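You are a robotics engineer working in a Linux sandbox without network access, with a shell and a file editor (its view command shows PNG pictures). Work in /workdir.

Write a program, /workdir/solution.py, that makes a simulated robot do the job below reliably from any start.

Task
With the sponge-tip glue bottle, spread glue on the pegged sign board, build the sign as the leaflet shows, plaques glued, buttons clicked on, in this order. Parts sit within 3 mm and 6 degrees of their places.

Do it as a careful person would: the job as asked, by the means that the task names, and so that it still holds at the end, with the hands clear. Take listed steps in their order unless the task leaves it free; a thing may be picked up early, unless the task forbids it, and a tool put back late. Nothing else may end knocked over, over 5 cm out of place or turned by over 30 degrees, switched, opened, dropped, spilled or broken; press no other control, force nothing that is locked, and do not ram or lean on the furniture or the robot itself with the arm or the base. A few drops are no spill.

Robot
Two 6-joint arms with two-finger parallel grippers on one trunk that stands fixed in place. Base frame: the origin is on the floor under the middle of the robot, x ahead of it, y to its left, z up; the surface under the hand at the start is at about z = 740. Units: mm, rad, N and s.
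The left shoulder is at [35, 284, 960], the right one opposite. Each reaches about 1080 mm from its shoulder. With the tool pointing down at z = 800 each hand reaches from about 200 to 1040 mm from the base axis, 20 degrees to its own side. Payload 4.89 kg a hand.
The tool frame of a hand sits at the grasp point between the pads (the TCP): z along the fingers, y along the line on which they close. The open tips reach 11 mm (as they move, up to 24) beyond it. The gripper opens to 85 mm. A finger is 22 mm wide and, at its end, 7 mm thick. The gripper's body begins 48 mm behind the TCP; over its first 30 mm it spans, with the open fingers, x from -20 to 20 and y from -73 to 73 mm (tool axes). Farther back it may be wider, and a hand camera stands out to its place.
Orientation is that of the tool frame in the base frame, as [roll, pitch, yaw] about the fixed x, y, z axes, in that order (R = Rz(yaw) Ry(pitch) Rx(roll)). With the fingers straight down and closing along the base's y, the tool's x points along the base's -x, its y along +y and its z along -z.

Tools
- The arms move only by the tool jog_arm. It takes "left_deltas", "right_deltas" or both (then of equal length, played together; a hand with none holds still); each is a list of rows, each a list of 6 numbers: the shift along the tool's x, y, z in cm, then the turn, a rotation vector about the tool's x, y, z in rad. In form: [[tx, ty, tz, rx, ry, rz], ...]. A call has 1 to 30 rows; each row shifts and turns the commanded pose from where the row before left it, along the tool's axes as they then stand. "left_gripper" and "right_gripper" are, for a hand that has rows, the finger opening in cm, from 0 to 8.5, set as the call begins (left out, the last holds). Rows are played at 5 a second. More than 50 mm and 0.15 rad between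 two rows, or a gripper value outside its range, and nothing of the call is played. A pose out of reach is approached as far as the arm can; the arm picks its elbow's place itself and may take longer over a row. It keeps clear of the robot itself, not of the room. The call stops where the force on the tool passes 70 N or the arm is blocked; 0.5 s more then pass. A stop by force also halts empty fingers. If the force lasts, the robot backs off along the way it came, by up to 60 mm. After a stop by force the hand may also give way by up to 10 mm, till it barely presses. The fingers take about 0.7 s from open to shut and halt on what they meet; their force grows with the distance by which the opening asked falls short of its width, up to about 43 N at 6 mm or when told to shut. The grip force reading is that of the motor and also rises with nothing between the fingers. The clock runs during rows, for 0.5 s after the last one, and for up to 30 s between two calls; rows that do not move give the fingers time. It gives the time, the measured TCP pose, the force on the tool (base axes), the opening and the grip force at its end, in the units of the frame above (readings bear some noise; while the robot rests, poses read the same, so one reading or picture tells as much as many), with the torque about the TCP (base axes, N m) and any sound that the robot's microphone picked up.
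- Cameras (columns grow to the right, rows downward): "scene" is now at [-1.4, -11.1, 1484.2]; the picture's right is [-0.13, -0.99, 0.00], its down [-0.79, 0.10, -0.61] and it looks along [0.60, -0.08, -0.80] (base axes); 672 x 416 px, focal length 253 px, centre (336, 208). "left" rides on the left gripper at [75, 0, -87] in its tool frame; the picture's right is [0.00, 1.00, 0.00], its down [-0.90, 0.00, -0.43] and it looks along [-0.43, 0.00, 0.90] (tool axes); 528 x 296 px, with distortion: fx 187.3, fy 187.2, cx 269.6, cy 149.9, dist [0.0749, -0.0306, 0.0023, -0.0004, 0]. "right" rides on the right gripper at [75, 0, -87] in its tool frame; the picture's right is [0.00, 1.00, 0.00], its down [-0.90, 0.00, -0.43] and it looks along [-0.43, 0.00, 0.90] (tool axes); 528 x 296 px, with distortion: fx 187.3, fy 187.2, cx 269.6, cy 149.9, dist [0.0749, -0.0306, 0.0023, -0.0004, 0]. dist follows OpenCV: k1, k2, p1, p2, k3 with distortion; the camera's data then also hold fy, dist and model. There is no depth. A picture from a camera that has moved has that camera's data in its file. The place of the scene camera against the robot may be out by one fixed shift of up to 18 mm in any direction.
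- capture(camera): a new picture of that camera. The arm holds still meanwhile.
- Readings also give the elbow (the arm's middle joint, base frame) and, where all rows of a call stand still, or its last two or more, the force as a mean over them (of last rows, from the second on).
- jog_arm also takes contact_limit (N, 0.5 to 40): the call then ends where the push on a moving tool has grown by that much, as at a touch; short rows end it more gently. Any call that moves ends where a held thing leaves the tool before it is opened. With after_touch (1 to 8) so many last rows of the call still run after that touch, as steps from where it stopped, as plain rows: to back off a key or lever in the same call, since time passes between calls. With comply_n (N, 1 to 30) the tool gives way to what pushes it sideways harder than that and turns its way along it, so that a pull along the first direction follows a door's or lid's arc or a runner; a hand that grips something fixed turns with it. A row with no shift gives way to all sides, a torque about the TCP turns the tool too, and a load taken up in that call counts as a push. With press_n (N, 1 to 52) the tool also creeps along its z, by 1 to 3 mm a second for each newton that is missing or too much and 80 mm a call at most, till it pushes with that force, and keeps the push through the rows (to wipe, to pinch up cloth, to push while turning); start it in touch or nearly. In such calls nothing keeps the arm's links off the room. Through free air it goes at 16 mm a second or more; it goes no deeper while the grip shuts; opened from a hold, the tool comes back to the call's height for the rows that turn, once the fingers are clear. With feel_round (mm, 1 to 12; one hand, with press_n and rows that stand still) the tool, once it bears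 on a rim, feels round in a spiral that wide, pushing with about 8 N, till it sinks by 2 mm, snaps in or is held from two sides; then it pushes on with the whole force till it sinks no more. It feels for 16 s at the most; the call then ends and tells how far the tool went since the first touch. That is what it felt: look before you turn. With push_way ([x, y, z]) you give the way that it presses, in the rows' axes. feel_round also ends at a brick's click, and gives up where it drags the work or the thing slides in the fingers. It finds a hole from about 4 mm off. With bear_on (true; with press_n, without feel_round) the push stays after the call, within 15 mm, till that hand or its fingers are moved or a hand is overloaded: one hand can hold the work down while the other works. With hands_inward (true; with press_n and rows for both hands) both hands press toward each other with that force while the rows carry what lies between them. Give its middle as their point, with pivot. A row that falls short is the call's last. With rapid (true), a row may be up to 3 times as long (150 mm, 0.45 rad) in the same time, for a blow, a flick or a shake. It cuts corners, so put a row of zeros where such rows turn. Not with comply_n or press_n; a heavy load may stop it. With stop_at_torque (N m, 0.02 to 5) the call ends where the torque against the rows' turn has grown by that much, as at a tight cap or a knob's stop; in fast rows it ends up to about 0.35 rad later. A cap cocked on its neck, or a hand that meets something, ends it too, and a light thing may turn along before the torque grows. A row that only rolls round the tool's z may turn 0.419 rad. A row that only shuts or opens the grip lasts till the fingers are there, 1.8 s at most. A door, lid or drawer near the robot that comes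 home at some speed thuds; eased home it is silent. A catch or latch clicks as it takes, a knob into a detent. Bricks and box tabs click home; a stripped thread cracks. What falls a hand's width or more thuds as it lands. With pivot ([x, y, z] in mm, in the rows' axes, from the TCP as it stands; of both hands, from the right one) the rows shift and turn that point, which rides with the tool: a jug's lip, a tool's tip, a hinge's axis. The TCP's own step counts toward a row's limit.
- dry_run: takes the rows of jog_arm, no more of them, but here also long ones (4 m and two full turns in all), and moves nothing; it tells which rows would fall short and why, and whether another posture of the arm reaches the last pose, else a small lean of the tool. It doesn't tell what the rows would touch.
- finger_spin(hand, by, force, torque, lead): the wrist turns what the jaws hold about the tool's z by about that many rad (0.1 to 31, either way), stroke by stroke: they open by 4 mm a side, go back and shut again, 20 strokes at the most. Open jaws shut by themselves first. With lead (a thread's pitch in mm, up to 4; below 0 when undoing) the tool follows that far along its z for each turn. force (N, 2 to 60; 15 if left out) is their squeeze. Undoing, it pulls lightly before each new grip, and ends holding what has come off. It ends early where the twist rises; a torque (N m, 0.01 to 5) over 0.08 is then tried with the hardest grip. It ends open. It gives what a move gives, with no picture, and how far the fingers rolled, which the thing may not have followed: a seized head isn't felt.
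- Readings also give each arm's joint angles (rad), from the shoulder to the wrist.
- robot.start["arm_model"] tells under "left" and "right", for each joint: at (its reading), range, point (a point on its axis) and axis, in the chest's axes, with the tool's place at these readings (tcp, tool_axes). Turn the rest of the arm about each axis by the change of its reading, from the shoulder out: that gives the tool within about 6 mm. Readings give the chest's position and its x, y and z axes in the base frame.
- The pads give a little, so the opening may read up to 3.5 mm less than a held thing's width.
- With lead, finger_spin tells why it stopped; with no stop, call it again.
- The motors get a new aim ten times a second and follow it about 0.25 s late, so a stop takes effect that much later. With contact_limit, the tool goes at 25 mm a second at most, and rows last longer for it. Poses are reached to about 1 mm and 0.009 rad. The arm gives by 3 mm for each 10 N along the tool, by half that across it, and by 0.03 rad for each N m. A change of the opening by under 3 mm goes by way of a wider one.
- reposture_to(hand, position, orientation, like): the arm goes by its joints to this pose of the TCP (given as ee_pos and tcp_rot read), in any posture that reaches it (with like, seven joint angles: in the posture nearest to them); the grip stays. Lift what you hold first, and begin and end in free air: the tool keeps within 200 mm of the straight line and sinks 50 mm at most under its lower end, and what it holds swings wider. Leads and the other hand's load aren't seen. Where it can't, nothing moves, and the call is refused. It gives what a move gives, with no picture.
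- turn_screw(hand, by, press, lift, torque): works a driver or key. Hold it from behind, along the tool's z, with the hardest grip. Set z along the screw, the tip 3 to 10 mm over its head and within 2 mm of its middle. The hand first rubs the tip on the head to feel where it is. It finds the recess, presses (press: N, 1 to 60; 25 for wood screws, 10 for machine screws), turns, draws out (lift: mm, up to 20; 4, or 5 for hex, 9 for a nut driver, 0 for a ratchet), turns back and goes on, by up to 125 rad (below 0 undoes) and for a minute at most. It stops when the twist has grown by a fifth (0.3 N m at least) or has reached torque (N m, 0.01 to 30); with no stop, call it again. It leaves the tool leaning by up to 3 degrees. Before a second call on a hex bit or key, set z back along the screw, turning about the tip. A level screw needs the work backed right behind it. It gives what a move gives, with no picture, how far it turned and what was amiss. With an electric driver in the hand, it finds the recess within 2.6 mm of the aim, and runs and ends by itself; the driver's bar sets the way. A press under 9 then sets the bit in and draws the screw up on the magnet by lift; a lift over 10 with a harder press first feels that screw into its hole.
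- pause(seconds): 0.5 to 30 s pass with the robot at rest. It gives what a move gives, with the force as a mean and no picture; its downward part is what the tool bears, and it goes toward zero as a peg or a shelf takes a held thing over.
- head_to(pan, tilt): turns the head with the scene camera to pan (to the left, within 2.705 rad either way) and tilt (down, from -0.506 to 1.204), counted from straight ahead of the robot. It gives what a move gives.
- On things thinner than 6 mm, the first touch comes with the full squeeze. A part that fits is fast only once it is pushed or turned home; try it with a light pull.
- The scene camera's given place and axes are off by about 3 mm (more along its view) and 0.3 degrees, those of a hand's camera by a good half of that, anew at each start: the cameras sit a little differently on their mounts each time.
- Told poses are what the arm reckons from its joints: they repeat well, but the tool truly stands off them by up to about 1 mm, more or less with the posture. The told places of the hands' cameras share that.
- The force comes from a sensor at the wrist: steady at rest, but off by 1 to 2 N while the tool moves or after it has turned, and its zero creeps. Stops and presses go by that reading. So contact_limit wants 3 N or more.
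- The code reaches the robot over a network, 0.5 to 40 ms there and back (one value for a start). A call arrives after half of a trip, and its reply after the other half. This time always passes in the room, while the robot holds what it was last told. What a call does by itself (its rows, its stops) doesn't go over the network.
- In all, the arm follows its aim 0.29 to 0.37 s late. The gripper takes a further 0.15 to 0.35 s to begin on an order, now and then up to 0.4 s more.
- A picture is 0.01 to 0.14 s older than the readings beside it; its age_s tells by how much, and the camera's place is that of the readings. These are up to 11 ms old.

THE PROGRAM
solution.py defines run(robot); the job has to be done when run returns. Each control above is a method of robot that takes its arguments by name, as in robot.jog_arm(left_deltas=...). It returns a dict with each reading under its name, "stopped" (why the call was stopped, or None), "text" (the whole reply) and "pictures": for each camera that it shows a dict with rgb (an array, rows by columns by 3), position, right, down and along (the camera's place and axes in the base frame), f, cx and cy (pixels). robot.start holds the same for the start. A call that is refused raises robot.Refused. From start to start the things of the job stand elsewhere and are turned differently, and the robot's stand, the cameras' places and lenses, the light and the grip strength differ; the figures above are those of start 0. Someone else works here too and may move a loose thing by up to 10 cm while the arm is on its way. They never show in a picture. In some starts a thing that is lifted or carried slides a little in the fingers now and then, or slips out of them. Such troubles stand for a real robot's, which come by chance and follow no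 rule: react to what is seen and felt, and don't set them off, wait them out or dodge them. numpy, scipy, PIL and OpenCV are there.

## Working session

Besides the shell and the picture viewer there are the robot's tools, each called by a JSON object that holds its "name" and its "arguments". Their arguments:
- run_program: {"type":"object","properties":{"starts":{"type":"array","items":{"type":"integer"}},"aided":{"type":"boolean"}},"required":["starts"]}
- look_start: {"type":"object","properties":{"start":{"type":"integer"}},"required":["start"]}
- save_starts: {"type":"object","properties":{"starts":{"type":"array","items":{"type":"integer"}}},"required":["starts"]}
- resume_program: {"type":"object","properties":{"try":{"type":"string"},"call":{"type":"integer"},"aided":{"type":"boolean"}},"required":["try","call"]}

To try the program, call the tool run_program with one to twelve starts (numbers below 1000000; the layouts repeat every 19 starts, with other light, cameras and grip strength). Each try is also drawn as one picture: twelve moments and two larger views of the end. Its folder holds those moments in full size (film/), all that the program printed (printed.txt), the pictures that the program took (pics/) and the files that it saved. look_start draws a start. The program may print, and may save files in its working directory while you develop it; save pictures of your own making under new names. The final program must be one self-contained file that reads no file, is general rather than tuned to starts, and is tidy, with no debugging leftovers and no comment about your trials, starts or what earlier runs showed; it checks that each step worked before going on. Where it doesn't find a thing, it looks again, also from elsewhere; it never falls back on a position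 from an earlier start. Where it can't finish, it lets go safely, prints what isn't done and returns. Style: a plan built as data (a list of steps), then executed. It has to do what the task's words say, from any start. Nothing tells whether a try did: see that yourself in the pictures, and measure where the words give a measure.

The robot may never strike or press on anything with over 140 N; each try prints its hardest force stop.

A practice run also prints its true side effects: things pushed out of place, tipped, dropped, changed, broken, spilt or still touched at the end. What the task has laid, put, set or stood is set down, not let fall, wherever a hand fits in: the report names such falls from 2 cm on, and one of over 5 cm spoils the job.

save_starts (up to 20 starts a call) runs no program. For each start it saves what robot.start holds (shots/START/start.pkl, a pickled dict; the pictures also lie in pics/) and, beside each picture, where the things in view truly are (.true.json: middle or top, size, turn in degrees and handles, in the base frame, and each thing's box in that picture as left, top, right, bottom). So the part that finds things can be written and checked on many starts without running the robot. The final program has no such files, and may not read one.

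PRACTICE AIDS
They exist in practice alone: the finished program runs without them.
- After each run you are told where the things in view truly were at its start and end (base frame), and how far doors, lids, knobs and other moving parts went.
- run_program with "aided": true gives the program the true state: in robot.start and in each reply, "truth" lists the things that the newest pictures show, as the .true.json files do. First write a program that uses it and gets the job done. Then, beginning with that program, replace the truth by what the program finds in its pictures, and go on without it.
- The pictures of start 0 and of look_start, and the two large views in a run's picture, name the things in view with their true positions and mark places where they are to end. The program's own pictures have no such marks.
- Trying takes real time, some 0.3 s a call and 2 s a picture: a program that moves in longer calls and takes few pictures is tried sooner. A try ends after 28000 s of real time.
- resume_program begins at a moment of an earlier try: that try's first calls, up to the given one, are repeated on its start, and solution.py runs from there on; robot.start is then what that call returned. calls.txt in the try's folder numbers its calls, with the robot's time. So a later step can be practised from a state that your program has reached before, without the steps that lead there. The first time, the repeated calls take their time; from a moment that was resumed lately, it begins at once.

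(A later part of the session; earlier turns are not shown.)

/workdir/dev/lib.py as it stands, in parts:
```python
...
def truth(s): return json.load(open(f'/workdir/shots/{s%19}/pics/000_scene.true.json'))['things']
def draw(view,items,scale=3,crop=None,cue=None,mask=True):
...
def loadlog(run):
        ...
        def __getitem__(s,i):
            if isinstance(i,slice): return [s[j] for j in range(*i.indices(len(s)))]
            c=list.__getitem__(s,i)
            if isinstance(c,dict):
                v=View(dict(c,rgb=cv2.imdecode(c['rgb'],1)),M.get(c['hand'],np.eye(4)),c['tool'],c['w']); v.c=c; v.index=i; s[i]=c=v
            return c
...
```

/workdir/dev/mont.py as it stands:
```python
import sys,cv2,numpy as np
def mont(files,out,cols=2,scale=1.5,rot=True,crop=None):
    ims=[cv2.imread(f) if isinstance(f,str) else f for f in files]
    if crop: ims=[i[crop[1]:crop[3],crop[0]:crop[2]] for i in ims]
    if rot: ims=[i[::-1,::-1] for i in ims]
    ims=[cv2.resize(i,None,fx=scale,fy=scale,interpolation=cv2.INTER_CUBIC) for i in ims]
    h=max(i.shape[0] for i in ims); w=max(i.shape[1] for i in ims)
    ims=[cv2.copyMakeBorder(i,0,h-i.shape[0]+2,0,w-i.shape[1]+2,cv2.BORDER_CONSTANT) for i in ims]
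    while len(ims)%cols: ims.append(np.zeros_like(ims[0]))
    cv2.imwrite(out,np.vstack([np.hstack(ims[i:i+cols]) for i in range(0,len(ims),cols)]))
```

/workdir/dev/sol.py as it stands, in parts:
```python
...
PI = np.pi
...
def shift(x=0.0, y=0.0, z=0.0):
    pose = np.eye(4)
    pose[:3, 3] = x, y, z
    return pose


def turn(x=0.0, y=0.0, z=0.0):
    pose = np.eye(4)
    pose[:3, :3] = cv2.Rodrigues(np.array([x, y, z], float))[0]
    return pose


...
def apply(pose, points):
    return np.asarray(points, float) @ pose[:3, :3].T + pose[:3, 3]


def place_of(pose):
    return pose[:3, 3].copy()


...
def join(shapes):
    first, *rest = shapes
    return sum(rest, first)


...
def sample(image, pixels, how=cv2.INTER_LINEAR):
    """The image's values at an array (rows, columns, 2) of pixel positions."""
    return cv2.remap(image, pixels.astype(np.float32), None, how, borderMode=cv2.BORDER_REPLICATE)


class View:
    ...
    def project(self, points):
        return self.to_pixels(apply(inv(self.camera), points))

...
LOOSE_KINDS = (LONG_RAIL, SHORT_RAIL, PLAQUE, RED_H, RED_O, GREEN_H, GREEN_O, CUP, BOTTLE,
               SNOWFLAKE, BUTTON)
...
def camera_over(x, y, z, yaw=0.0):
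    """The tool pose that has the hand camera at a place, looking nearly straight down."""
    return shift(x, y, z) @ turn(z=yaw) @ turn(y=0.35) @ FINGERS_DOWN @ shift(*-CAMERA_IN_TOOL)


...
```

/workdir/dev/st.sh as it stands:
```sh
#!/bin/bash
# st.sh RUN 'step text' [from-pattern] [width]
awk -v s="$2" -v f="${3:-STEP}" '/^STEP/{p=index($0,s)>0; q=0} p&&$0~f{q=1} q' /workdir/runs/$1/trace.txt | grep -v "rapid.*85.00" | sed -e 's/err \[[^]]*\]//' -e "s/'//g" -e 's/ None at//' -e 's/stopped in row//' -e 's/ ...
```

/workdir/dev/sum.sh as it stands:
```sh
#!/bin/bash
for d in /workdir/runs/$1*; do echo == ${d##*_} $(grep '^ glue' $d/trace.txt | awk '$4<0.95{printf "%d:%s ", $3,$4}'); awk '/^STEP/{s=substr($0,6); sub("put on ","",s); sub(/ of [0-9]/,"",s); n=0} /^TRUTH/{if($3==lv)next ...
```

View /workdir/v/a.png

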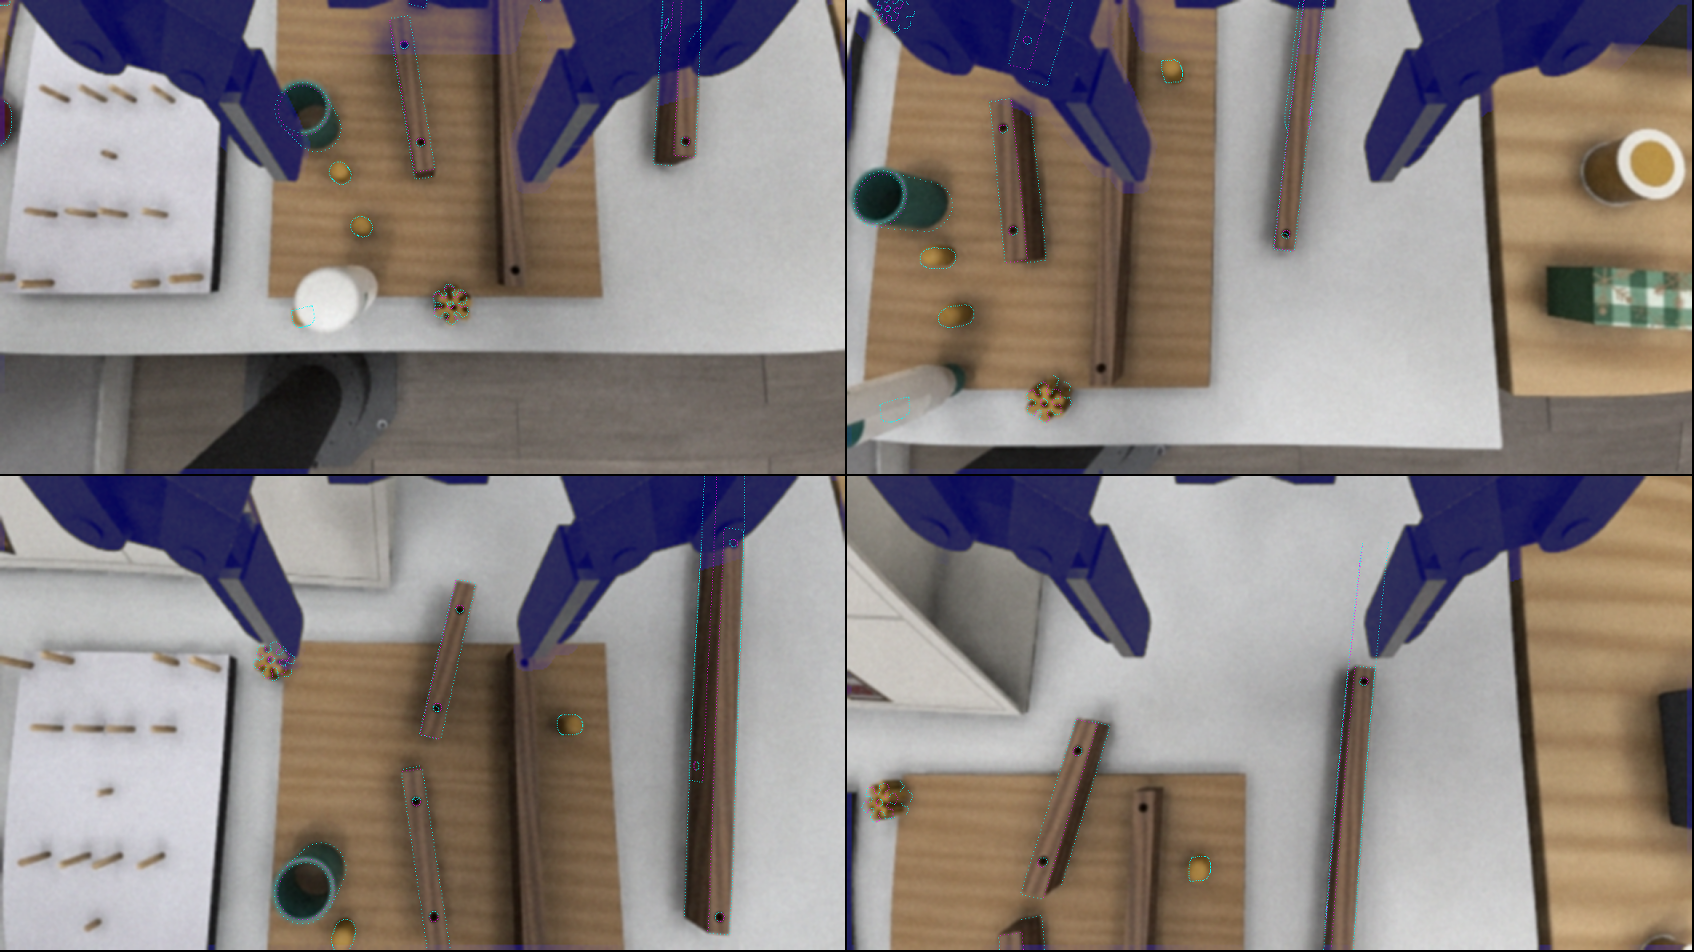

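```bash
cd /workdir && ls runs | tr '\n' ' '; echo; ls dev; for d in runs/01[0-9]* runs/020*; do [ -f $d/trace.txt ] && grep -m1 SURVEY $d/trace.txt | awk -v d=${d#runs/} '$2<10{printf "%s:%s ", d, $NF}'; done; du -sh runs; df -h . | tail -1
```

```text
002_start14 003_start14 004_start14 005_start0 005_start13 005_start17 005_start5 005_start6 005_start8 006_start13 007_start0 007_start2 007_start3 007_start4 007_start7 008_start0 009_start7 010_start7 011_start7 012_start7 013_start7 014_start7 015_start0 015_start1 015_start10 015_start13 015_start17 015_start2 015_start3 015_start4 015_start5 015_start6 015_start8 015_start9 016_start17 017_start1 017_start15 017_start17 017_start2 017_start5 017_start6 017_start9 018_start1 018_start2 018_start3 018_start5 018_start9 019_start11 019_start13 019_start16 019_start17 019_start18 019_start4 019_start5 019_start8 020_start19 020_start20 020_start23 020_start24 020_start25 020_start27 020_start29 020_start31 020_start32 020_start33 020_start36 020_start37 
ages.py
b1.py
b2.py
base.py
bdata.py
cal.py
det.py
ed.py
hooks.py
hooks2.py
lib.py
mkresume.py
mont.py
moves.py
parts.py
pegs.py
pegs2.py
reach.py
resume.py
sol.py
src_v1
src_v2
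st.sh
sum.sh
t1.py
thr.py
u.py
x1.py
x2.py
x3.py
x4.py
x5.py
011_start7:21 015_start0:21 015_start13:21 015_start17:20 015_start3:21 015_start4:21 015_start5:21 015_start6:21 015_start8:21 015_start9:21 017_start15:21 017_start17:21 017_start2:21 017_start5:21 017_start6:21 017_start9:21 018_start1:21 018_start2:21 018_start3:21 018_start5:21 018_start9:21 019_start11:21 019_start13:21 019_start16:21 019_start17:21 019_start18:21 019_start4:21 019_start5:21 019_start8:21 020_start19:21 020_start20:21 020_start23:21 020_start24:21 020_start25:21 020_start27:21 020_start29:21 020_start31:21 020_start32:20 020_start33:21 020_start36:21 020_start37:20 3.6G	runs
/dev/vda        252G  5.1G   77G   7% /
```

```bash
cd /workdir && cat > /tmp/a.py <<'EOF'
from lib import *
V,L=loadlog('020_start37')
ims=[draw(V[i],[],2,cue=c) for i in (9,10,11) for c in ('walnut','label')]
mont(ims,'v/a.png',2,.6)
EOF
./py /tmp/a.py
```

```text
(no output)
```

View /workdir/v/a.png

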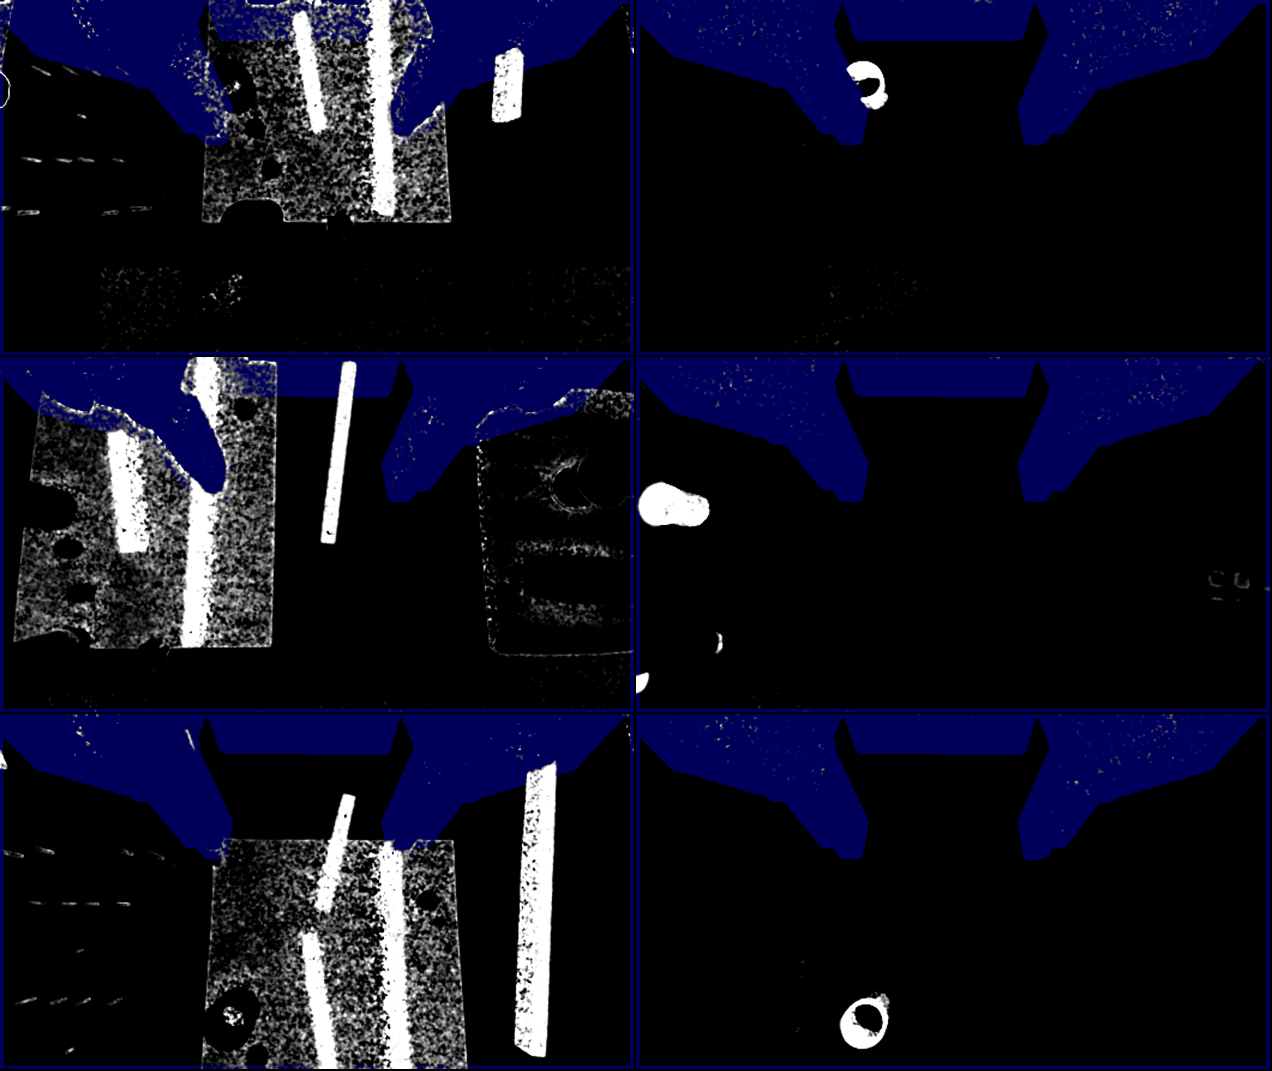

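```bash
cd /workdir && cat > dev/sdata.py <<'EOF'
from lib import *
def runs():
    out={}
    for d in sorted(glob.glob('/workdir/runs/*')):
        if os.path.exists(d+'/trace.txt') and d.split('/')[-1]>='011':
            l=[x for x in open(d+'/trace.txt') if x.startswith('SURVEY')]
            if l and int(l[0].split()[1])<10 and int(l[0].split()[1])>1: out[int(d.split('start')[-1])]=d.split('/')[-1]
    return dict(sorted(out.items()))
K={k.name:k for k in LOOSE_KINDS}
NAMES={'long frame rail':'long rail','short frame rail':'short rail','gingham plaque':'plaque','drilled red h letter':'red H','drilled red o letter':'red O','drilled green h letter':'green H','drilled green o letter':'green O','gold snowflake':'snowflake','sponge-tip glue bottle':'glue bottle'}
EOF
cat > /tmp/a.py <<'EOF'
from sdata import *
def col(views,pts):
    o=[]
    for v in views:
        px=v.project(pts)[None]; ok=(sample(v.clear,px)[0]>.99)&(norm(pts-place_of(v.camera),axis=1)<400)
        c=sample(v.image,px)[0][ok]; r,g,b=(c+.04).T; o.append(np.c_[np.log(r/g),np.log(g/b),np.log(r/g)-np.log(g/b),c.mean(1)])
    o=np.vstack(o); return np.median(o,0),1.48*np.median(abs(o[:,2]-np.median(o[:,2])))
for s,run in runs().items():
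    V,L=loadlog(run); e=[e for k,e in L if k=='survey'][0]
    vs=[V[i] for i in range(*e['views']) if list.__getitem__(V,i).__class__!=dict or list.__getitem__(V,i)['hand']=='right']
    T=[t for t in truth(s) if 'rail' in t['name']]
    P=[shift(*t['centre'])@turn(z=np.radians(t['yaw'])+(PI/2 if 'long' in t['name'] else 0)) for t in T]
    rail=np.vstack([apply(p,[(x,y,10) for x in range(-30,31,3) for y in (-3,0,3)]) for p in P])
    mat=np.array([(e['middle'][0]+x,e['middle'][1]-y,746) for x in range(-120,121,8) for y in range(150,350,8)])
    bt=np.array([place_of(p)+(dx,dy,2) for n,p in e['loose'] if n=='button' for dx in (-3,0,3) for dy in (-3,0,3)])
    a,b,c=col(vs,rail),col(vs,mat),col(vs,bt)
    print(s,'rail',a[0],'%.3f'%a[1],'mat',b[0],'%.3f'%b[1],'btn',c[0])
EOF
./py /tmp/a.py
```

```text
0 rail [0.21 0.19 0.02 0.46] 0.010 mat [ 0.21  0.29 -0.08  0.55] 0.020 btn [ 0.24  0.62 -0.38  0.58]
1 rail [0.21 0.19 0.02 0.49] 0.017 mat [ 0.2   0.28 -0.09  0.58] 0.024 btn [ 0.22  0.61 -0.38  0.62]
2 rail [0.22 0.19 0.03 0.49] 0.014 mat [ 0.2   0.29 -0.09  0.58] 0.025 btn [ 0.23  0.62 -0.38  0.61]
3 rail [0.21 0.19 0.02 0.48] 0.013 mat [ 0.2   0.28 -0.08  0.58] 0.021 btn [ 0.23  0.6  -0.37  0.65]
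4 rail [0.21 0.2  0.01 0.5 ] 0.011 mat [ 0.2   0.29 -0.08  0.58] 0.022 btn [ 0.24  0.64 -0.4   0.64]
5 rail [0.21 0.19 0.02 0.46] 0.012 mat [ 0.2   0.28 -0.08  0.58] 0.023 btn [ 0.24  0.63 -0.39  0.54]
6 rail [0.22 0.2  0.02 0.47] 0.023 mat [ 0.21  0.27 -0.07  0.48] 0.041 btn [ 0.25  0.61 -0.36  0.62]
7 rail [0.21 0.19 0.   0.57] 0.041 mat [ 0.2   0.28 -0.09  0.61] 0.022 btn [ 0.23  0.61 -0.38  0.58]
8 rail [0.21 0.2  0.01 0.48] 0.012 mat [ 0.2   0.29 -0.09  0.58] 0.021 btn [ 0.23  0.62 -0.4   0.63]
9 rail [0.22 0.2  0.02 0.49] 0.012 mat [ 0.21  0.29 -0.09  0.54] 0.026 btn [ 0.24  0.63 -0.39  0.58]
11 rail [0.21 0.19 0.02 0.47] 0.015 mat [ 0.2   0.28 -0.08  0.53] 0.028 btn [ 0.23  0.61 -0.37  0.62]
13 rail [0.21 0.19 0.02 0.51] 0.015 mat [ 0.2   0.28 -0.08  0.57] 0.032 btn [ 0.23  0.62 -0.39  0.62]
15 rail [0.21 0.19 0.02 0.49] 0.011 mat [ 0.2   0.29 -0.09  0.62] 0.020 btn [ 0.23  0.62 -0.38  0.59]
16 rail [0.21 0.19 0.02 0.49] 0.014 mat [ 0.2   0.28 -0.08  0.53] 0.024 btn [ 0.23  0.61 -0.38  0.59]
17 rail [0.21 0.19 0.02 0.45] 0.013 mat [ 0.21  0.28 -0.08  0.57] 0.027 btn [ 0.24  0.61 -0.37  0.59]
18 rail [0.22 0.2  0.02 0.48] 0.013 mat [ 0.21  0.28 -0.08  0.53] 0.026 btn [ 0.23  0.59 -0.36  0.6 ]
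19 rail [0.22 0.2  0.02 0.47] 0.017 mat [ 0.2   0.3  -0.11  0.57] 0.031 btn [ 0.23  0.64 -0.4   0.58]
20 rail [0.22 0.21 0.02 0.48] 0.016 mat [ 0.21  0.3  -0.09  0.56] 0.020 btn [ 0.24  0.63 -0.4   0.6 ]
23 rail [0.21 0.19 0.02 0.49] 0.012 mat [ 0.2   0.28 -0.08  0.56] 0.022 btn [ 0.25  0.63 -0.38  0.62]
24 rail [0.21 0.2  0.02 0.46] 0.012 mat [ 0.21  0.29 -0.09  0.58] 0.018 btn [ 0.24  0.63 -0.4   0.58]
25 rail [0.22 0.21 0.01 0.46] 0.014 mat [ 0.21  0.3  -0.09  0.48] 0.030 btn [ 0.24  0.63 -0.39  0.6 ]
27 rail [0.21 0.2  0.02 0.47] 0.012 mat [ 0.21  0.29 -0.09  0.57] 0.020 btn [ 0.23  0.62 -0.39  0.62]
29 rail [0.21 0.19 0.02 0.49] 0.015 mat [ 0.2   0.29 -0.1   0.53] 0.030 btn [ 0.23  0.63 -0.4   0.62]
31 rail [0.21 0.19 0.02 0.47] 0.014 mat [ 0.21  0.29 -0.09  0.58] 0.023 btn [ 0.23  0.61 -0.38  0.61]
32 rail [0.22 0.21 0.01 0.49] 0.013 mat [ 0.21  0.29 -0.08  0.57] 0.024 btn [ 0.23  0.62 -0.4   0.65]
33 rail [0.21 0.19 0.02 0.51] 0.012 mat [ 0.2   0.28 -0.08  0.6 ] 0.024 btn [ 0.23  0.6  -0.37  0.64]
36 rail [0.21 0.2  0.01 0.48] 0.015 mat [ 0.2   0.28 -0.09  0.58] 0.041 btn [ 0.22  0.6  -0.38  0.62]
37 rail [0.21 0.19 0.02 0.47] 0.018 mat [ 0.2   0.28 -0.08  0.52] 0.029 btn [ 0.23  0.59 -0.35  0.61]
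```

```bash
cd /workdir && cat > /tmp/a.py <<'EOF'
from sdata import *
import copy
V,L=loadlog('020_start37'); v0=V[9]; C=inv(v0.tool)@v0.told
def vw(T):
    v=copy.copy(v0); v.told=T@C; return v
for s in range(19):
    T=truth(s); b=np.array([t for t in T if 'pegged' in t['name']][0]['centre']); t=[t for t in T if 'glue' in t['name']][0]
    print(s,b[:2],np.array(t['centre'])[:2]-b[:2],t['tilt'],end=' | ')
xs=np.arange(-200,261,30); ys=np.arange(100,521,30)
def cover(offs,z,lo):
    P=np.array([[(x,-y,z) for y in ys] for x in xs],float); n=0
    for x,y in offs:
        v=vw(camera_over(x,-y,1000)); d=P-place_of(v.camera); ang=np.degrees(np.arctan2(norm(d[...,:2],axis=2),-d[...,2]))
        ok=np.min([sample(v.clear,v.project(P+o)) for o in ((14,0,0),(-14,0,0),(0,14,0),(0,-14,0))],0)>.9
        n=n+(ok&(ang>lo))
    return n
print()
for offs in ([(-130,240),(-60,430),(90,230),(200,400)],[(-150,140),(-130,300),(-60,450),(10,190),(100,300),(200,430)]):
    a,b=cover(offs,825,17),cover(offs,750,-1)
    for x,r,q in zip(xs,a,b): print('%4d'%x,''.join(map(str,r)),''.join(map(str,q)))
    print()
EOF
./py /tmp/a.py
```

```text
0 [591. -40.] [-44. -67.] 90 | 1 [606. -33.] [   7. -168.] 0 | 2 [478. -30.] [-161. -213.] 0 | 3 [491. -40.] [ 184. -167.] 0 | 4 [422.  15.] [-169. -189.] 0 | 5 [541. -40.] [ -62. -149.] 0 | 6 [491. -40.] [ 215. -158.] 50 | 7 [541. -40.] [  98. -448.] 0 | 8 [469. -32.] [ 190. -222.] 0 | 9 [441.  10.] [-175. -195.] 0 | 10 [591. -40.] [-173. -116.] 0 | 11 [634. -52.] [-181. -119.] 0 | 12 [496. -50.] [ 179. -158.] 0 | 13 [425.   8.] [  34. -216.] 0 | 14 [441.  24.] [-175. -217.] 0 | 15 [441.  10.] [ 130. -252.] 0 | 16 [691.  60.] [ -91. -455.] 0 | 17 [385. -45.] [ -97. -137.] 0 | 18 [491. -40.] [-151. -195.] 0 | 
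-200 111111111111100 122222222222222
-170 111100111111100 112222222222222
-140 111001122222211 122222222222222
-110 111101122221211 122222222222222
 -80 100011211211111 112222221222222
 -50 000122211101111 122333332233333
 -20 000011110000000 122333332222333
  10 111122211122100 123333221222221
  40 111100111122100 122222111222221
  70 111000011111000 133222222333332
 100 111000011111000 322222223333333
 130 100111112222211 222222222222222
 160 000122111111211 112222211122222
 190 000122211000211 112222211112222
 220 000111111000111 112222221111112
 250 000111100101001 112222111111101

-200 211222222111111 223333333333322
-170 111122112111111 223333333333322
-140 111122222222222 223333333333322
-110 211113222321122 334444444444432
 -80 333112434321112 334333344434432
 -50 332213333310012 333323334433432
 -20 110002222110010 334444444434433
  10 221113332222221 334454433333443
  40 221112222232221 233333222233342
  70 112221011221111 134333223444444
 100 112220000122111 133333222444444
 130 111102111123222 133333222223333
 160 111001222101122 232223322211223
 190 000002222100012 121112222111122
 220 000011111100011 011112222211111
 250 000011110010100 011122211211110
```

```bash
cd /workdir && cat >> /tmp/a.py <<'EOF'
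xs=np.arange(-200,241,20); ys=np.arange(110,511,20)
cand=[(x,y) for x in range(-150,201,10) for y in range(120,441,20)]
A=np.array([cover([c],825,17) for c in cand]); 
near=np.array([[[np.hypot(x-c[0],y-c[1])<210 for y in ys] for x in xs] for c in cand])
B=np.array([cover([c],750,-1) for c in cand])*near
def sc(a,b): return (np.minimum(a,1)*3+np.minimum(a,2)+np.minimum(b,1)*4+np.minimum(b,2)*2).sum((-1,-2))
rng=np.random.default_rng(0)
for n in (5,6):
    best=(0,)
    for t in range(40):
        I=list(rng.integers(len(cand),size=n))
        for it in range(4*n):
            I.pop(0); s=sc(A[I].sum(0)+A,B[I].sum(0)+B); I.append(s.argmax())
        best=max(best,(s.max(),sorted(I)))
    I=best[1]; print([cand[i] for i in I],(A[I].sum(0)==0).mean(),(B[I].sum(0)<2).mean(),(B[I].sum(0)<1).mean())
    if n==6:
        for x,r,q in zip(xs,A[I].sum(0),B[I].sum(0)): print('%4d'%x,''.join(map(str,r)),''.join(map(str,q)))
EOF
./py /tmp/a.py | tail -25
```

```text
[(-120, 300), (-60, 320), (40, 300), (140, 320), (200, 300)] 0.06625258799171843 0.15320910973084886 0.010351966873706004
[(-120, 320), (-110, 180), (-40, 320), (80, 320), (150, 280), (200, 320)] 0.026915113871635612 0.12836438923395446 0.0
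-200 122222222222222111111 122222222222211111111
-180 122222222222222111111 122333333333332222211
-160 122112222111122111111 123333333333332222221
-140 121111222111112111111 123333333333332222221
-120 222222232222223222222 133333333333332222222
-100 222222233222223222222 133333333333332222222
 -80 132222212111122222222 133333333333332222222
 -60 123222111222212212222 133433343344443222322
 -40 223222111112212211122 134333343334443222232
 -20 122222212111112211111 123333333333432222221
   0 122222111111111222222 133333343333333222222
  20 122221111222211112222 144433354444444221222
  40 122111112111111111122 244333455444444322122
  60 122222223222222222221 122333344444443333211
  80 222222221111112222221 123333344444444333321
 100 222222221011112222221 123333344444444333321
 120 233333211112222233332 133333444444444433322
 140 233332111222322223332 133322233333333222322
 160 233222112111222222232 133222233333333222222
 180 122221212112122222222 122222233333332222211
 200 222111120010002222222 122112233333322222211
 220 221111122110001122222 111112233333322122211
 240 111111111111000011122 111112333333222212111
```

```bash
cd /workdir && for d in runs/01[1-9]* runs/020*; do [ -f $d/trace.txt ] && awk -v d=${d#runs/} '/^STEP/{s=$0} /^ choose/{c=$0} /^   \./{p2=p1; p1=p; p=$0} /SETBACK.*left the tool/{print d, s; print "    " c; print p1; print p}' $d/trace.txt; done | sed -e 's/err \[[^]]*\]//' -e 's/  */ /g' | cut -c1-210
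```

```text
015_start0 STEP put on red H 3 of 3
 choose left [414.57 233.87 746.22] merit 8.13 hold [-12. 0. 19.31] w 48 tilt 0.00 room 5.89
 . 424.20 l 1 {} 0 at [411.8 222.5 765.7] F [-0.1, -0.2, 0.0] w 48.00 
 . 425.30 l 2 {} None at [411.7 222.4 775.9] F [-0.2, -0.1, -1.0] w 48.00 
015_start13 STEP put on plaque 1 of 3
 choose left [518.62 13.28 757.4 ] merit 4.25 hold [ 0. 0. 26.23] w 42 tilt 0.00 room 12.12
 . 260.90 l 12 {'contact_limit': 6} None at [519.1 13.5 784.5] F [-0.1, -0.1, 1.1] w 42.40 stopped in row 12 (left hand): TOUCH 
 . 263.40 l 6 {'press_n': 22.5} None at [519.8 13.7 784.2] F [-3.3, 2.7, 21.4] w 43.20 
015_start13 STEP put on plaque 1 of 3
 choose left [519.39 13.84 757.4 ] merit 4.25 hold [ 0. 0. 26.23] w 42 tilt 0.00 room 12.12
 . 306.80 l 12 {'contact_limit': 6} None at [519.6 14. 784.2] F [0.1, -0.2, 0.4] w 42.40 stopped in row 12 (left hand): TOUCH 
 . 308.60 l 6 {'press_n': 22.5} None at [519.9 14. 783.8] F [-2.6, 3.5, 23.4] w 44.00 
015_start13 STEP put on plaque 1 of 3
 choose left [519.14 13.73 757.4 ] merit 4.25 hold [ 0. 0. 26.23] w 42 tilt 0.00 room 12.12
 . 356.10 l 12 {'contact_limit': 6} None at [518.9 13.7 784.4] F [0.5, 0.1, 0.7] w 42.00 stopped in row 12 (left hand): TOUCH 
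 . 357.90 l 6 {'press_n': 22.5} None at [519.7 13.9 783.9] F [-2.8, 4.1, 23.3] w 43.60 
015_start13 STEP put on plaque 1 of 3
 choose left [519.31 13.76 757.4 ] merit 4.25 hold [ 0. 0. 26.23] w 42 tilt 0.00 room 12.12
 . 404.80 l 12 {'contact_limit': 6} None at [519.7 14.2 784.6] F [0.3, -1.0, -0.3] w 42.40 stopped in row 12 (left hand): TOUCH 
 . 406.60 l 6 {'press_n': 22.5} None at [520. 14.1 784.3] F [-1.9, 2.2, 22.7] w 43.60 
015_start13 STEP put on plaque 1 of 3
 choose left [519.29 13.75 757.4 ] merit 4.25 hold [ 0. 0. 26.23] w 42 tilt 0.00 room 12.12
 . 449.00 l 12 {'contact_limit': 6} None at [519.2 13.4 784.5] F [0.2, 0.2, 0.2] w 42.40 stopped in row 12 (left hand): TOUCH 
 . 450.80 l 6 {'press_n': 22.5} None at [519.7 13.4 784. ] F [-2.9, 3.9, 23.1] w 44.00 
018_start9 STEP put on plaque 1 of 3
 choose left [624.41 358.56 747.5 ] merit 7.98 hold [15. 0. 17.37] w 58 tilt 3.26 room 23.62
 . 189.80 l 1 {} 0 at [610.2 361.4 765.2] F [0.0, -0.1, 0.0] w 58.00 
 . 190.90 l 2 {} None at [610.6 361.4 774.8] F [0.1, -0.2, -0.4] w 58.00 
019_start4 STEP put on short rail 2 of 2
 choose right [ 676.11 -258.06 750.1 ] merit 7.56 hold [ 0. 0. 22.25] w 16 tilt 0.00 room 60.00
 . 666.50 r 1 {} 0 at [ 676.1 -258. 772.6] F [0.1, 0.2, 0.4] w 16.00 
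 . 667.50 r 2 {} None at [ 676.1 -258.1 782.2] F [-0.4, 0.1, -0.5] w 16.00 
020_start25 STEP put on long rail 2 of 2
 choose right [ 427.12 -505.86 750.63] merit 7.95 hold [ 0. 52. 28.25] w 16 tilt 0.00 room 60.00
 . 1398.70 r 1 {} 0 at [ 390.5 -542.5 778.5] F [-0.2, 0.3, 0.7] w 16.10 
 . 1399.70 r 2 {} None at [ 390.4 -542.7 788.3] F [-0.6, 0.3, -1.0] w 16.10 
020_start29 STEP put on red H 1 of 3
 choose left [589.46 263.4 752.62] merit 8.48 hold [12. 0. 19.31] w 48 tilt 0.00 room 52.66
 . 355.10 l 1 {} 0 at [601.9 266.2 771.2] F [0.2, -0.4, -1.0] w 48.00 
 . 356.10 l 2 {} None at [601.4 266.1 781.6] F [0.5, 0.2, -1.4] w 48.00 
020_start29 STEP put on long rail 2 of 2
 choose right [590.51 33.62 782.67] merit 7.46 hold [ -0. -52. 28.25] w 16 tilt 4.10 room 60.00
 . 1409.20 r 1 {} 0 at [640.4 34.6 815.2] F [-0.2, 0.7, 0.8] w 16.00 
 . 1410.30 r 2 {} None at [639.9 34.5 824. ] F [-1.9, 0.4, -2.8] w 16.00 
020_start29 STEP put on long rail 2 of 2
 choose right [600.59 34.64 782.49] merit 7.26 hold [ 0. 40. 28.25] w 16 tilt 5.00 room 60.00
 . 1516.30 r 1 {} 0 at [565.2 36.1 808.1] F [-0.2, 1.1, 0.9] w 16.00 
 . 1517.40 r 2 {} None at [564.9 35.8 817.1] F [0.0, 0.0, -5.0] w 16.00 
020_start32 STEP put on plaque 2 of 3
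 choose left [547.69 405.93 750.96] merit 7.91 hold [30. 0. 17.37] w 58 tilt 0.00 room 39.04
 . 162.20 l 1 {} 0 at [541. 376.8 769.3] F [0.1, -0.3, 0.4] w 58.10 
 . 163.30 l 2 {} None at [540.9 376.6 778.9] F [-0.5, 0.5, -0.1] w 47.10 
020_start36 STEP put on plaque 2 of 3
 choose left [525.95 361.5 749.49] merit 7.40 hold [15. 0. 17.37] w 58 tilt 0.00 room 60.00
 . 188.70 l 1 {} 0 at [533.5 349.2 767.5] F [-0.2, -0.1, 0.4] w 58.10 
 . 189.80 l 2 {} None at [533.3 348.6 777.3] F [0.2, -0.3, -0.6] w 58.10 
```

```bash
cd /workdir && for s in 23 24 27 32; do dev/sum.sh 020_start$s 120 9; done;  dev/st.sh 020_start19 'spread' STEP 150 | grep -v '^ *\(File\|ret\|~\|\^\)' | head -30
```

```text
== start23
[plaque 1] DROP 0.98 [-0.64 94.36 37.45]
tamp [plaque 3] TRUTH 43 plaque [514. 533. 744.] 179.00 0
find_again drag_out find_again [red H 3] DROP 0.92 [-27.11 -93.61 40.23]
 TRUTH 79 red h [347. 58. 768.] -101.00 0
 LOST red h [-40. -78. 13.] tilt 0 d 18.94 view 89
 LOST red o [-129. -154. -6.] tilt 8 d 16.87 view 89
put_aside TRUTH 92 red h [317. 223. 752.] -101.00 0
find_again SETBACK the red H has gone view 95 [0.32 0.18 0.18] [fetch, take, pick_up, find_again]
[red O 1] DROP 1 [27.23 93.9 39.79]
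 found red o [25. 94. 21.] tilt 14 d 1.19 view 124
put_aside SETBACK there is no room for the red O view 126 [0.77 0.76 0.59] [mount, fetch, take, put_aside]
put_aside [green O 2] DROP 0.81 [26.47 0.49 39.3 ]
tamp [short rail 2] DROP 0.45 [102.23 15.88 55.79]
 TRUTH 169 short rail [ 488. -133. 754.] -131.00 90
 found short rail [143. 72. -1.] tilt 90 d 1.73 view 179
roll_over put_aside [button 3] DROP 0.58 [145.17 38.85 41.96]
 found short rail [ 0. -148. 9.] tilt 180 d 1.07 view 220
tip_over find_again drag_out find_again 

== start24
[find the board and the parts] found red h [-116. -110. -3.] tilt 13 d 1.44 view 22
[spread the glue] DROP 0.28 [117.34 -9.55 89.8 ]
tamp [snowflake 1] DROP 0.98 [ 0.47 46.32 29.7 ]
 found red h [-115. -110. -3.] tilt 13 d 0.63 view 81
tamp [red H 3] DROP 0.99 [-27.2 -94.11 40.26]
 TRUTH 104 red h [461. -10. 775.] -85.00 21
 LOST red h [-31. -80. 21.] tilt 21 d 37.62 view 114
 LOST red o [-156. 123. -2.] tilt 0 d 17.19 view 114
 found red h [-31. -80. 21.] tilt 21 d 3.31 view 124
put_aside find_again SETBACK the red H has gone view 130 [0.23 0.29 0.28] [fetch, take, pick_up, find_again]
[green O 2] DROP 0.62 [-19.31 12.72 42.99]
 TRUTH 154 green o [588. 73. 751.] 107.00 12
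[long rail 2] TRUTH 191 long rail [ 541. -403. 756.] -95.00 0
find_again [button 1] DROP 0.94 [-71.53 143.52 49.36]
tamp find_again tip_over find_again [button 3] SETBACK no way there for the arm view 231 [0.89 0.79 0.27] [inspect, look
tip_over find_again [button 4] SETBACK no button is in sight view 261 [0.7 0.75 0.86] [mount, threaded, all_of]
 SETBACK no button is in sight view 281 [0.1 0.1 0.08] [mount, threaded, all_of]
 SETBACK no button is in sight view 301 [0.18 0.14 0.13] [mount, threaded, all_of]
 SETBACK no button is in sight view 321 [0.21 0.24 0.24] [mount, threaded, all_of]
 SETBACK no button is in sight view 341 [0.14 0.14 0.18] [mount, threaded, all_of]
 FAILED no button is in sight

== start27
[find the board and the parts] found snowflake [120. -89. -3.] tilt 22 d 1.27 view 22
[plaque 2] DROP 0.73 [ 0.08 0.84 48.07]
 TRUTH 30 plaque [486. 69. 761.] -59.00 3
 LOST plaque [-101. 22. 8.] tilt 3 d 77.38 view 40
 LOST green h [-135. 6. -1.] tilt 0 d 72.22 view 40
 found snowflake [120. -88. -3.] tilt 22 d 1.04 view 40
 LOST green h [-134. 7. -1.] tilt 0 d 38.56 view 50
[plaque 3] DROP 0.67 [-55.69 -51.53 47.76]
 TRUTH 58 plaque [472. 91. 762.] 154.00 0
 LOST plaque [-124. 9. 9.] tilt 0 d 75.06 view 68
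 LOST green o [-305. 12. -1.] tilt 0 d 18.01 view 68
 LOST long rail [373. 11. 3.] tilt 0 d 15.84 view 68
[snowflake 2] DROP 0.76 [ -0.05 -46.57 30.24]
 TRUTH 91 snowflake [409. -88. 766.] 11.00 30
 LOST snowflake [ 52. -62. 13.] tilt 30 d 61.53 view 101
find_again SETBACK the snowflake has gone view 114 [0. 0.2 0.17] [fetch, take, pick_up, find_again]
find_again SETBACK the snowflake has gone view 128 [0.45 0.22 0.2 ] [fetch, take, pick_up, find_again]
tip_over find_again [red H 3] DROP 0.47 [-78.68 -67.9 42.68]
 TRUTH 162 red h [366. 129. 752.] 51.00 0
 LOST long rail [373. 12. 3.] tilt 0 d 10.31 view 172
[green O 2] DROP 0.93 [26.86 0.16 39.6 ]
 LOST green o [27. 0. 15.] tilt 0 d 29.14 view 195
 SETBACK no green O is in sight view 204 [0.57 0.68 0.14] [mount, threaded, all_of]
 SETBACK no green O is in sight view 224 [0.8 0.68 0.12] [mount, threaded, all_of]
 SETBACK no green O is in sight view 244 [0.67 0.64 0.26] [mount, threaded, all_of]
 SETBACK no green O is in sight view 264 [0.76 0.63 0.68] [mount, threaded, all_of]
 FAILED no green O is in sight
[short rail 1] TRUTH 272 short rail [ 444. -545. 750.] 170.00 0
find_again [short rail 2] DROP 0.51 [ 50.6 -118.14 60.1 ]
 TRUTH 283 short rail [ 407. -174. 756.] 61.00 0
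 LOST bottle [229. 181. 42.] tilt 0 d 62.57 view 303
tip_over find_again tip_over find_again find_again find_again drag_out find_again 

== start32
[find the board and the parts] LOST bottle [218. 22. 40.] tilt 0 d 78.97 view 22
[plaque 2] SETBACK stopped in row 2 (left hand): the held thing left the tool view 39 [0.71 0.7 0.85] [thread, _trav2, f
[plaque 3] DROP 0.72 [ -9.69 -87.17 46.74]
 TRUTH 58 plaque [379. 75. 766.] 121.00 16
 found plaque [-69. -42. 11.] tilt 16 d 0.58 view 68
 LOST long rail [314. 3. 1.] tilt 0 d 102.47 view 68
[red H 1] TRUTH 85 red h [625. 160. 746.] -97.00 0
find_again [red O 3] DROP 0.78 [ 27.12 -94.06 42.39]
 TRUTH 116 red o [362. 10. 777.] -87.00 17
 found red o [ -6. -63. 22.] tilt 17 d 0.56 view 126
[long rail 2] DROP 0.85 [71.95 0.3 74.38]
 TRUTH 149 long rail [430. -88. 750.] 92.00 0
tip_over find_again tip_over find_again tip_over find_again tip_over find_again tip_over find_again tip_over find_again 
[button 4] SETBACK no button is in sight view 231 [0.64 0.63 0.87] [mount, threaded, all_of]
find_again SETBACK the button has gone view 255 [0.36 0.28 0.2 ] [fetch, take, pick_up, find_again]
 SETBACK no button is in sight view 275 [0.17 0.07 0.13] [mount, threaded, all_of]
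 SETBACK no button is in sight view 295 [0.19 0.12 0.23] [mount, threaded, all_of]
 SETBACK no button is in sight view 315 [0.19 0.21 0.06] [mount, threaded, all_of]
 FAILED no button is in sight
```

```bash
cd /workdir && for s in 32 24; do grep -m1 SURVEY runs/020_start$s/trace.txt | grep -o 'board [^]]*]\|button[^;]*' | tr '\n' ' '; echo; awk '/^STEP put on button 1/{p=1} p' runs/020_start$s/trace.txt | grep -v '^   \.\|^ board\|^ load\|^ seat\|^NOW found' | sed -e 's/^SURVEY \([0-9]* [0-9]*\).*glue bottle/SURVEY \1/' -e 's/  */ /g' -e 's/moved [^]]*]//' -e 's/merit.*tilt/t/' | awk '/^ choose/{if(pc)next; pc=1; print; next} !/^ refit/{pc=0} {print}' | cut -c1-110 | head -62; done
```

```text
board [425.16   8.04 754.67] button 0.73 [ 434. -419.  747.] t91 button 0.73 [637.  62. 746.] t92 button 0.70 [ 329. -405.  747.] t179 button 0.68 [ 373. -142.  756.] t2 N 20 
STEP put on button 1 of 4
 choose right [ 373.93 -142.47 752.48] t 0.21 room 14.37
 refit button [164, 165] True [0.44 0.28 0.48 0.36 0.99] col 1.00  z 754.44 tilt 2.64 2.64
 refit button [164, 165, 166] True [0.48 0.35 0.59 0.46 1. ] col 1.00  z 753.87 tilt 4.15 4.15
STEP put on button 2 of 4
 choose right [ 434.19 -418.77 747.17] t 0.00 room 17.06
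 refit button [169, 170] True [0.91 0.93 0.95 0.69] col 1.00  z 747.05 tilt 99.09 99.09
 refit button [169, 170, 171] True [0.98 1. 1. 0.38] col 1.00  z 747.18 tilt 93.32 93.32
 DO tip_over
 DO find_again
 choose right [ 425.28 -315.14 753.77] t 0.58 room 36.92
 refit button [174, 175] True [0.46 0.31 0.35 0.27 1. ] col 1.00  z 754.44 tilt 0.69 0.69
 refit button [174, 175, 176] True [0.41 0.32 0.36 0.35 1. ] col 1.00  z 753.97 tilt 0.86 0.00
STEP put on button 3 of 4
 choose left [ 329.15 -404.57 746.48] t 1.33 room 6.21
 refit button [179, 180] True [0.95 0.98 0.97 0.56] col 1.00  z 747.12 tilt 177.15 177.15
 refit button [179, 180, 181] True [0.92 1. 0.99 0.32] col 1.00  z 746.92 tilt 177.78 177.78
 DO tip_over
 DO find_again
 choose left [380.85 320.35 755.34] t 0.00 room 60.00
 refit button [184, 185] True [0.39 0.36 0.27 0.94] col 1.00  z 755.01 tilt 82.21 82.21
 refit button [184, 185, 186] True [0.32 0.27 0.23 0.78] col 1.00  z 755.34 tilt 83.79 83.79
 DO tip_over
 DO find_again
 choose left [428.72 283.29 755.22] t 0.00 room 60.00
 refit button [189, 190] True [0.34 0.26 0.13 0.98] col 1.00  z 755.90 tilt 82.89 82.89
 refit button [189, 190, 191] True [0.33 0.31 0.28 0.72] col 1.00  z 755.80 tilt 84.60 84.60
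 DO tip_over
 DO find_again
 choose left [390.6 227.81 755.78] t 0.00 room 60.00
 refit button [194, 195] True [0.41 0.37 0.33 0.96] col 1.00  z 755.36 tilt 84.12 84.12
 refit button [194, 195, 196] True [0.37 0.37 0.38 1. ] col 1.00  z 754.87 tilt 82.02 82.02
 DO tip_over
 DO find_again
 choose left [517.63 309.48 755.56] t 0.00 room 60.00
 refit button [199, 200] True [0.43 0.42 0.28 0.95] col 1.00  z 754.94 tilt 83.91 83.91
 refit button [199, 200, 201] True [0.46 0.5 0.45 1. ] col 1.00  z 754.78 tilt 82.68 82.68
 DO tip_over
 DO find_again
 choose left [414.37 335.96 755.57] t 0.86 room 60.00
 refit button [204, 205] True [0.39 0.28 0.3 0.29 0.96] col 1.00  z 753.97 tilt 2.51 0.00
 refit button [204, 205, 206] True [0.35 0.34 0.46 0.45 1. ] col 1.00  z 753.97 tilt 1.77 0.00
NOW DROP 0.76 [ 43.7 133.81 46.5 ]
SETBACK dropped view 206 [0.46 0.45 1. ] ['execute', 'execute', 'mount', 'thread', '_trav2']
SURVEY 207 217 0.43 [ 459. -208. 794.] t0; button 0.71 [637. 63. 745.] t91 N 20
SURVEY 217 227 0.40 [ 459. -208. 795.] t0; button 0.73 [637. 62. 748.] t1 N 20
 choose left [637.33 61.72 747.65] t 1.07 room 17.22
 refit button [227, 228] True [0.93 1. 1. 1. 0.64] col 1.00  z 747.48 tilt 2.25 2.25
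 refit button [227, 228, 229] True [0.93 0.92 1. 1. 0.54] col 1.00  z 747.15 tilt 3.39 3.39
STEP put on button 4 of 4
SETBACK no button is in sight view 231 [0.64 0.63 0.87] ['execute', 'execute', 'mount', 'threaded', 'all_of']
SURVEY 232 242 0.41 [ 459. -208. 794.] t0 N 20
SURVEY 242 252 0.45 [ 459. -208. 794.] t0; button 0.34 [ 466. -580. 780.] t90 N 21
 choose right [ 466. -580.06 780.09] t 0.00 room 60.00
 refit button [252, 253] False [0. 0. 0. 0.] col 1.00  z 780.09 tilt 0.00 89.98
 DO find_again
SETBACK the button has gone view 255 [0.36 0.28 0.2 ] ['fetch', 'take', 'pick_up', 'find_again']
SURVEY 256 266 0.39 [ 459. -208. 795.] t0 N 20
SURVEY 266 276 0.44 [ 459. -208. 795.] t0 N 20
SETBACK no button is in sight view 275 [0.17 0.07 0.13] ['execute', 'execute', 'mount', 'threaded', 'all_of']
SURVEY 276 286 0.43 [ 459. -208. 795.] t0 N 20
SURVEY 286 296 0.42 [ 459. -208. 795.] t0 N 20
board [541.19 -40.42 754.16] button 0.80 [ 699. -181.  751.] t2 button 0.75 [ 599. -132.  747.] t178 button 0.70 [ 407. -318.  752.] t1 button 0.69 [ 540. -243.  753.] t1 N 21 
STEP put on button 1 of 4
 choose right [ 406.96 -317.56 751.55] t 2.44 room 6.86
 refit button [199, 200] True [0.4 0.18 0.34 0.27 1. ] col 1.00  z 752.42 tilt 3.77 3.77
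 refit button [199, 200, 201] True [0.36 0.23 0.33 0.33 1. ] col 1.00  z 752.53 tilt 2.31 2.31
NOW DROP 0.94 [-71.53 143.52 49.36]
SETBACK dropped view 201 [0.33 0.33 1. ] ['execute', 'execute', 'mount', 'thread', '_trav2']
SURVEY 202 212 0.55 [ 479. -190. 794.] t0; button 0.89 [ 699. -186. 755.] t0; button 0.73 [ 542. -244. 749.] t
 choose right [ 698.69 -186.41 754.98] t 0.45 room 10.55
 refit button [212, 213] True [0.5 0.43 0.53 0.38 0.94] col 1.00  z 753.46 tilt 2.70 0.00
 refit button [212, 213, 214] True [0.46 0.36 0.43 0.36 1. ] col 1.00  z 753.45 tilt 1.11 0.00
 DO tamp
 choose left [685.22 31.53 781.16] t 0.00 room 60.00
STEP put on button 2 of 4
 choose right [ 697.62 -156.7 780.89] t 0.00 room 21.10
 refit button [217, 218] False [0.06 0.04 0.02 0. ] col 1.00  z 780.89 tilt 89.81 90.28
 DO find_again
 choose right [ 541.53 -243.93 749.35] t 0.00 room 18.45
 refit button [221, 222] True [0.42 0.31 0.6 0.47 1. ] col 1.00  z 753.46 tilt 2.61 0.00
 refit button [221, 222, 223] True [0.39 0.32 0.5 0.43 1. ] col 1.00  z 753.46 tilt 1.30 0.00
STEP put on button 3 of 4
 choose right [ 598.55 -132.63 746.2 ] t 0.74 room 5.52
 refit button [226, 227] True [0.8 0.93 0.91 0.39] col 1.00  z 745.31 tilt 178.10 178.10
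 refit button [226, 227, 228] True [0.88 0.9 0.89 0.79] col 1.00  z 745.35 tilt 178.51 178.51
 DO tip_over
 DO find_again
 choose right [ 945.41 -294.47 751.43] t 30.00 room 46.23
SETBACK no way there for the arm view 231 [0.89 0.79 0.27] ['inspect', 'look_from', '_trav2', 'travel', 'route
SURVEY 232 242 0.45 [ 478. -189. 794.] t1; button 0.57 [ 527. -375. 754.] t91 N 20
SURVEY 242 252 0.44 [ 479. -189. 795.] t1; button 0.60 [ 528. -375. 753.] t91 N 20
 choose right [ 527.63 -375.39 752.78] t 0.00 room 60.00
 refit button [252, 253] True [0.35 0.35 0.22 0.99] col 1.00  z 753.71 tilt 85.39 85.39
 refit button [252, 253, 254] True [0.29 0.27 0.27 0.99] col 1.00  z 752.83 tilt 85.80 85.80
 DO tip_over
 DO find_again
 choose right [ 499.03 -360.02 753.46] t 0.94 room 60.00
 refit button [257, 258] True [0.33 0.17 0.31 0.16 1. ] col 1.00  z 752.94 tilt 2.69 2.69
 refit button [257, 258, 259] True [0.33 0.23 0.33 0.32 1. ] col 1.00  z 752.10 tilt 4.31 4.31
STEP put on button 4 of 4
SETBACK no button is in sight view 261 [0.7 0.75 0.86] ['execute', 'execute', 'mount', 'threaded', 'all_of']
SURVEY 262 272 0.48 [ 478. -190. 793.] t1 N 20
SURVEY 272 282 0.47 [ 478. -189. 793.] t0 N 20
SETBACK no button is in sight view 281 [0.1 0.1 0.08] ['execute', 'execute', 'mount', 'threaded', 'all_of']
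SURVEY 282 292 0.49 [ 479. -189. 795.] t1 N 20
SURVEY 292 302 0.57 [ 479. -190. 794.] t0 N 20
SETBACK no button is in sight view 301 [0.18 0.14 0.13] ['execute', 'execute', 'mount', 'threaded', 'all_of']
SURVEY 302 312 0.45 [ 479. -189. 793.] t1 N 20
SURVEY 312 322 0.45 [ 479. -189. 795.] t1 N 20
SETBACK no button is in sight view 321 [0.21 0.24 0.24] ['execute', 'execute', 'mount', 'threaded', 'all_of']
SURVEY 322 332 0.52 [ 479. -190. 793.] t0 N 20
SURVEY 332 342 0.43 [ 479. -189. 794.] t1 N 20
SETBACK no button is in sight view 341 [0.14 0.14 0.18] ['execute', 'execute', 'mount', 'threaded', 'all_of']
NOW FAILED no button is in sight
STEP take the hands away
```

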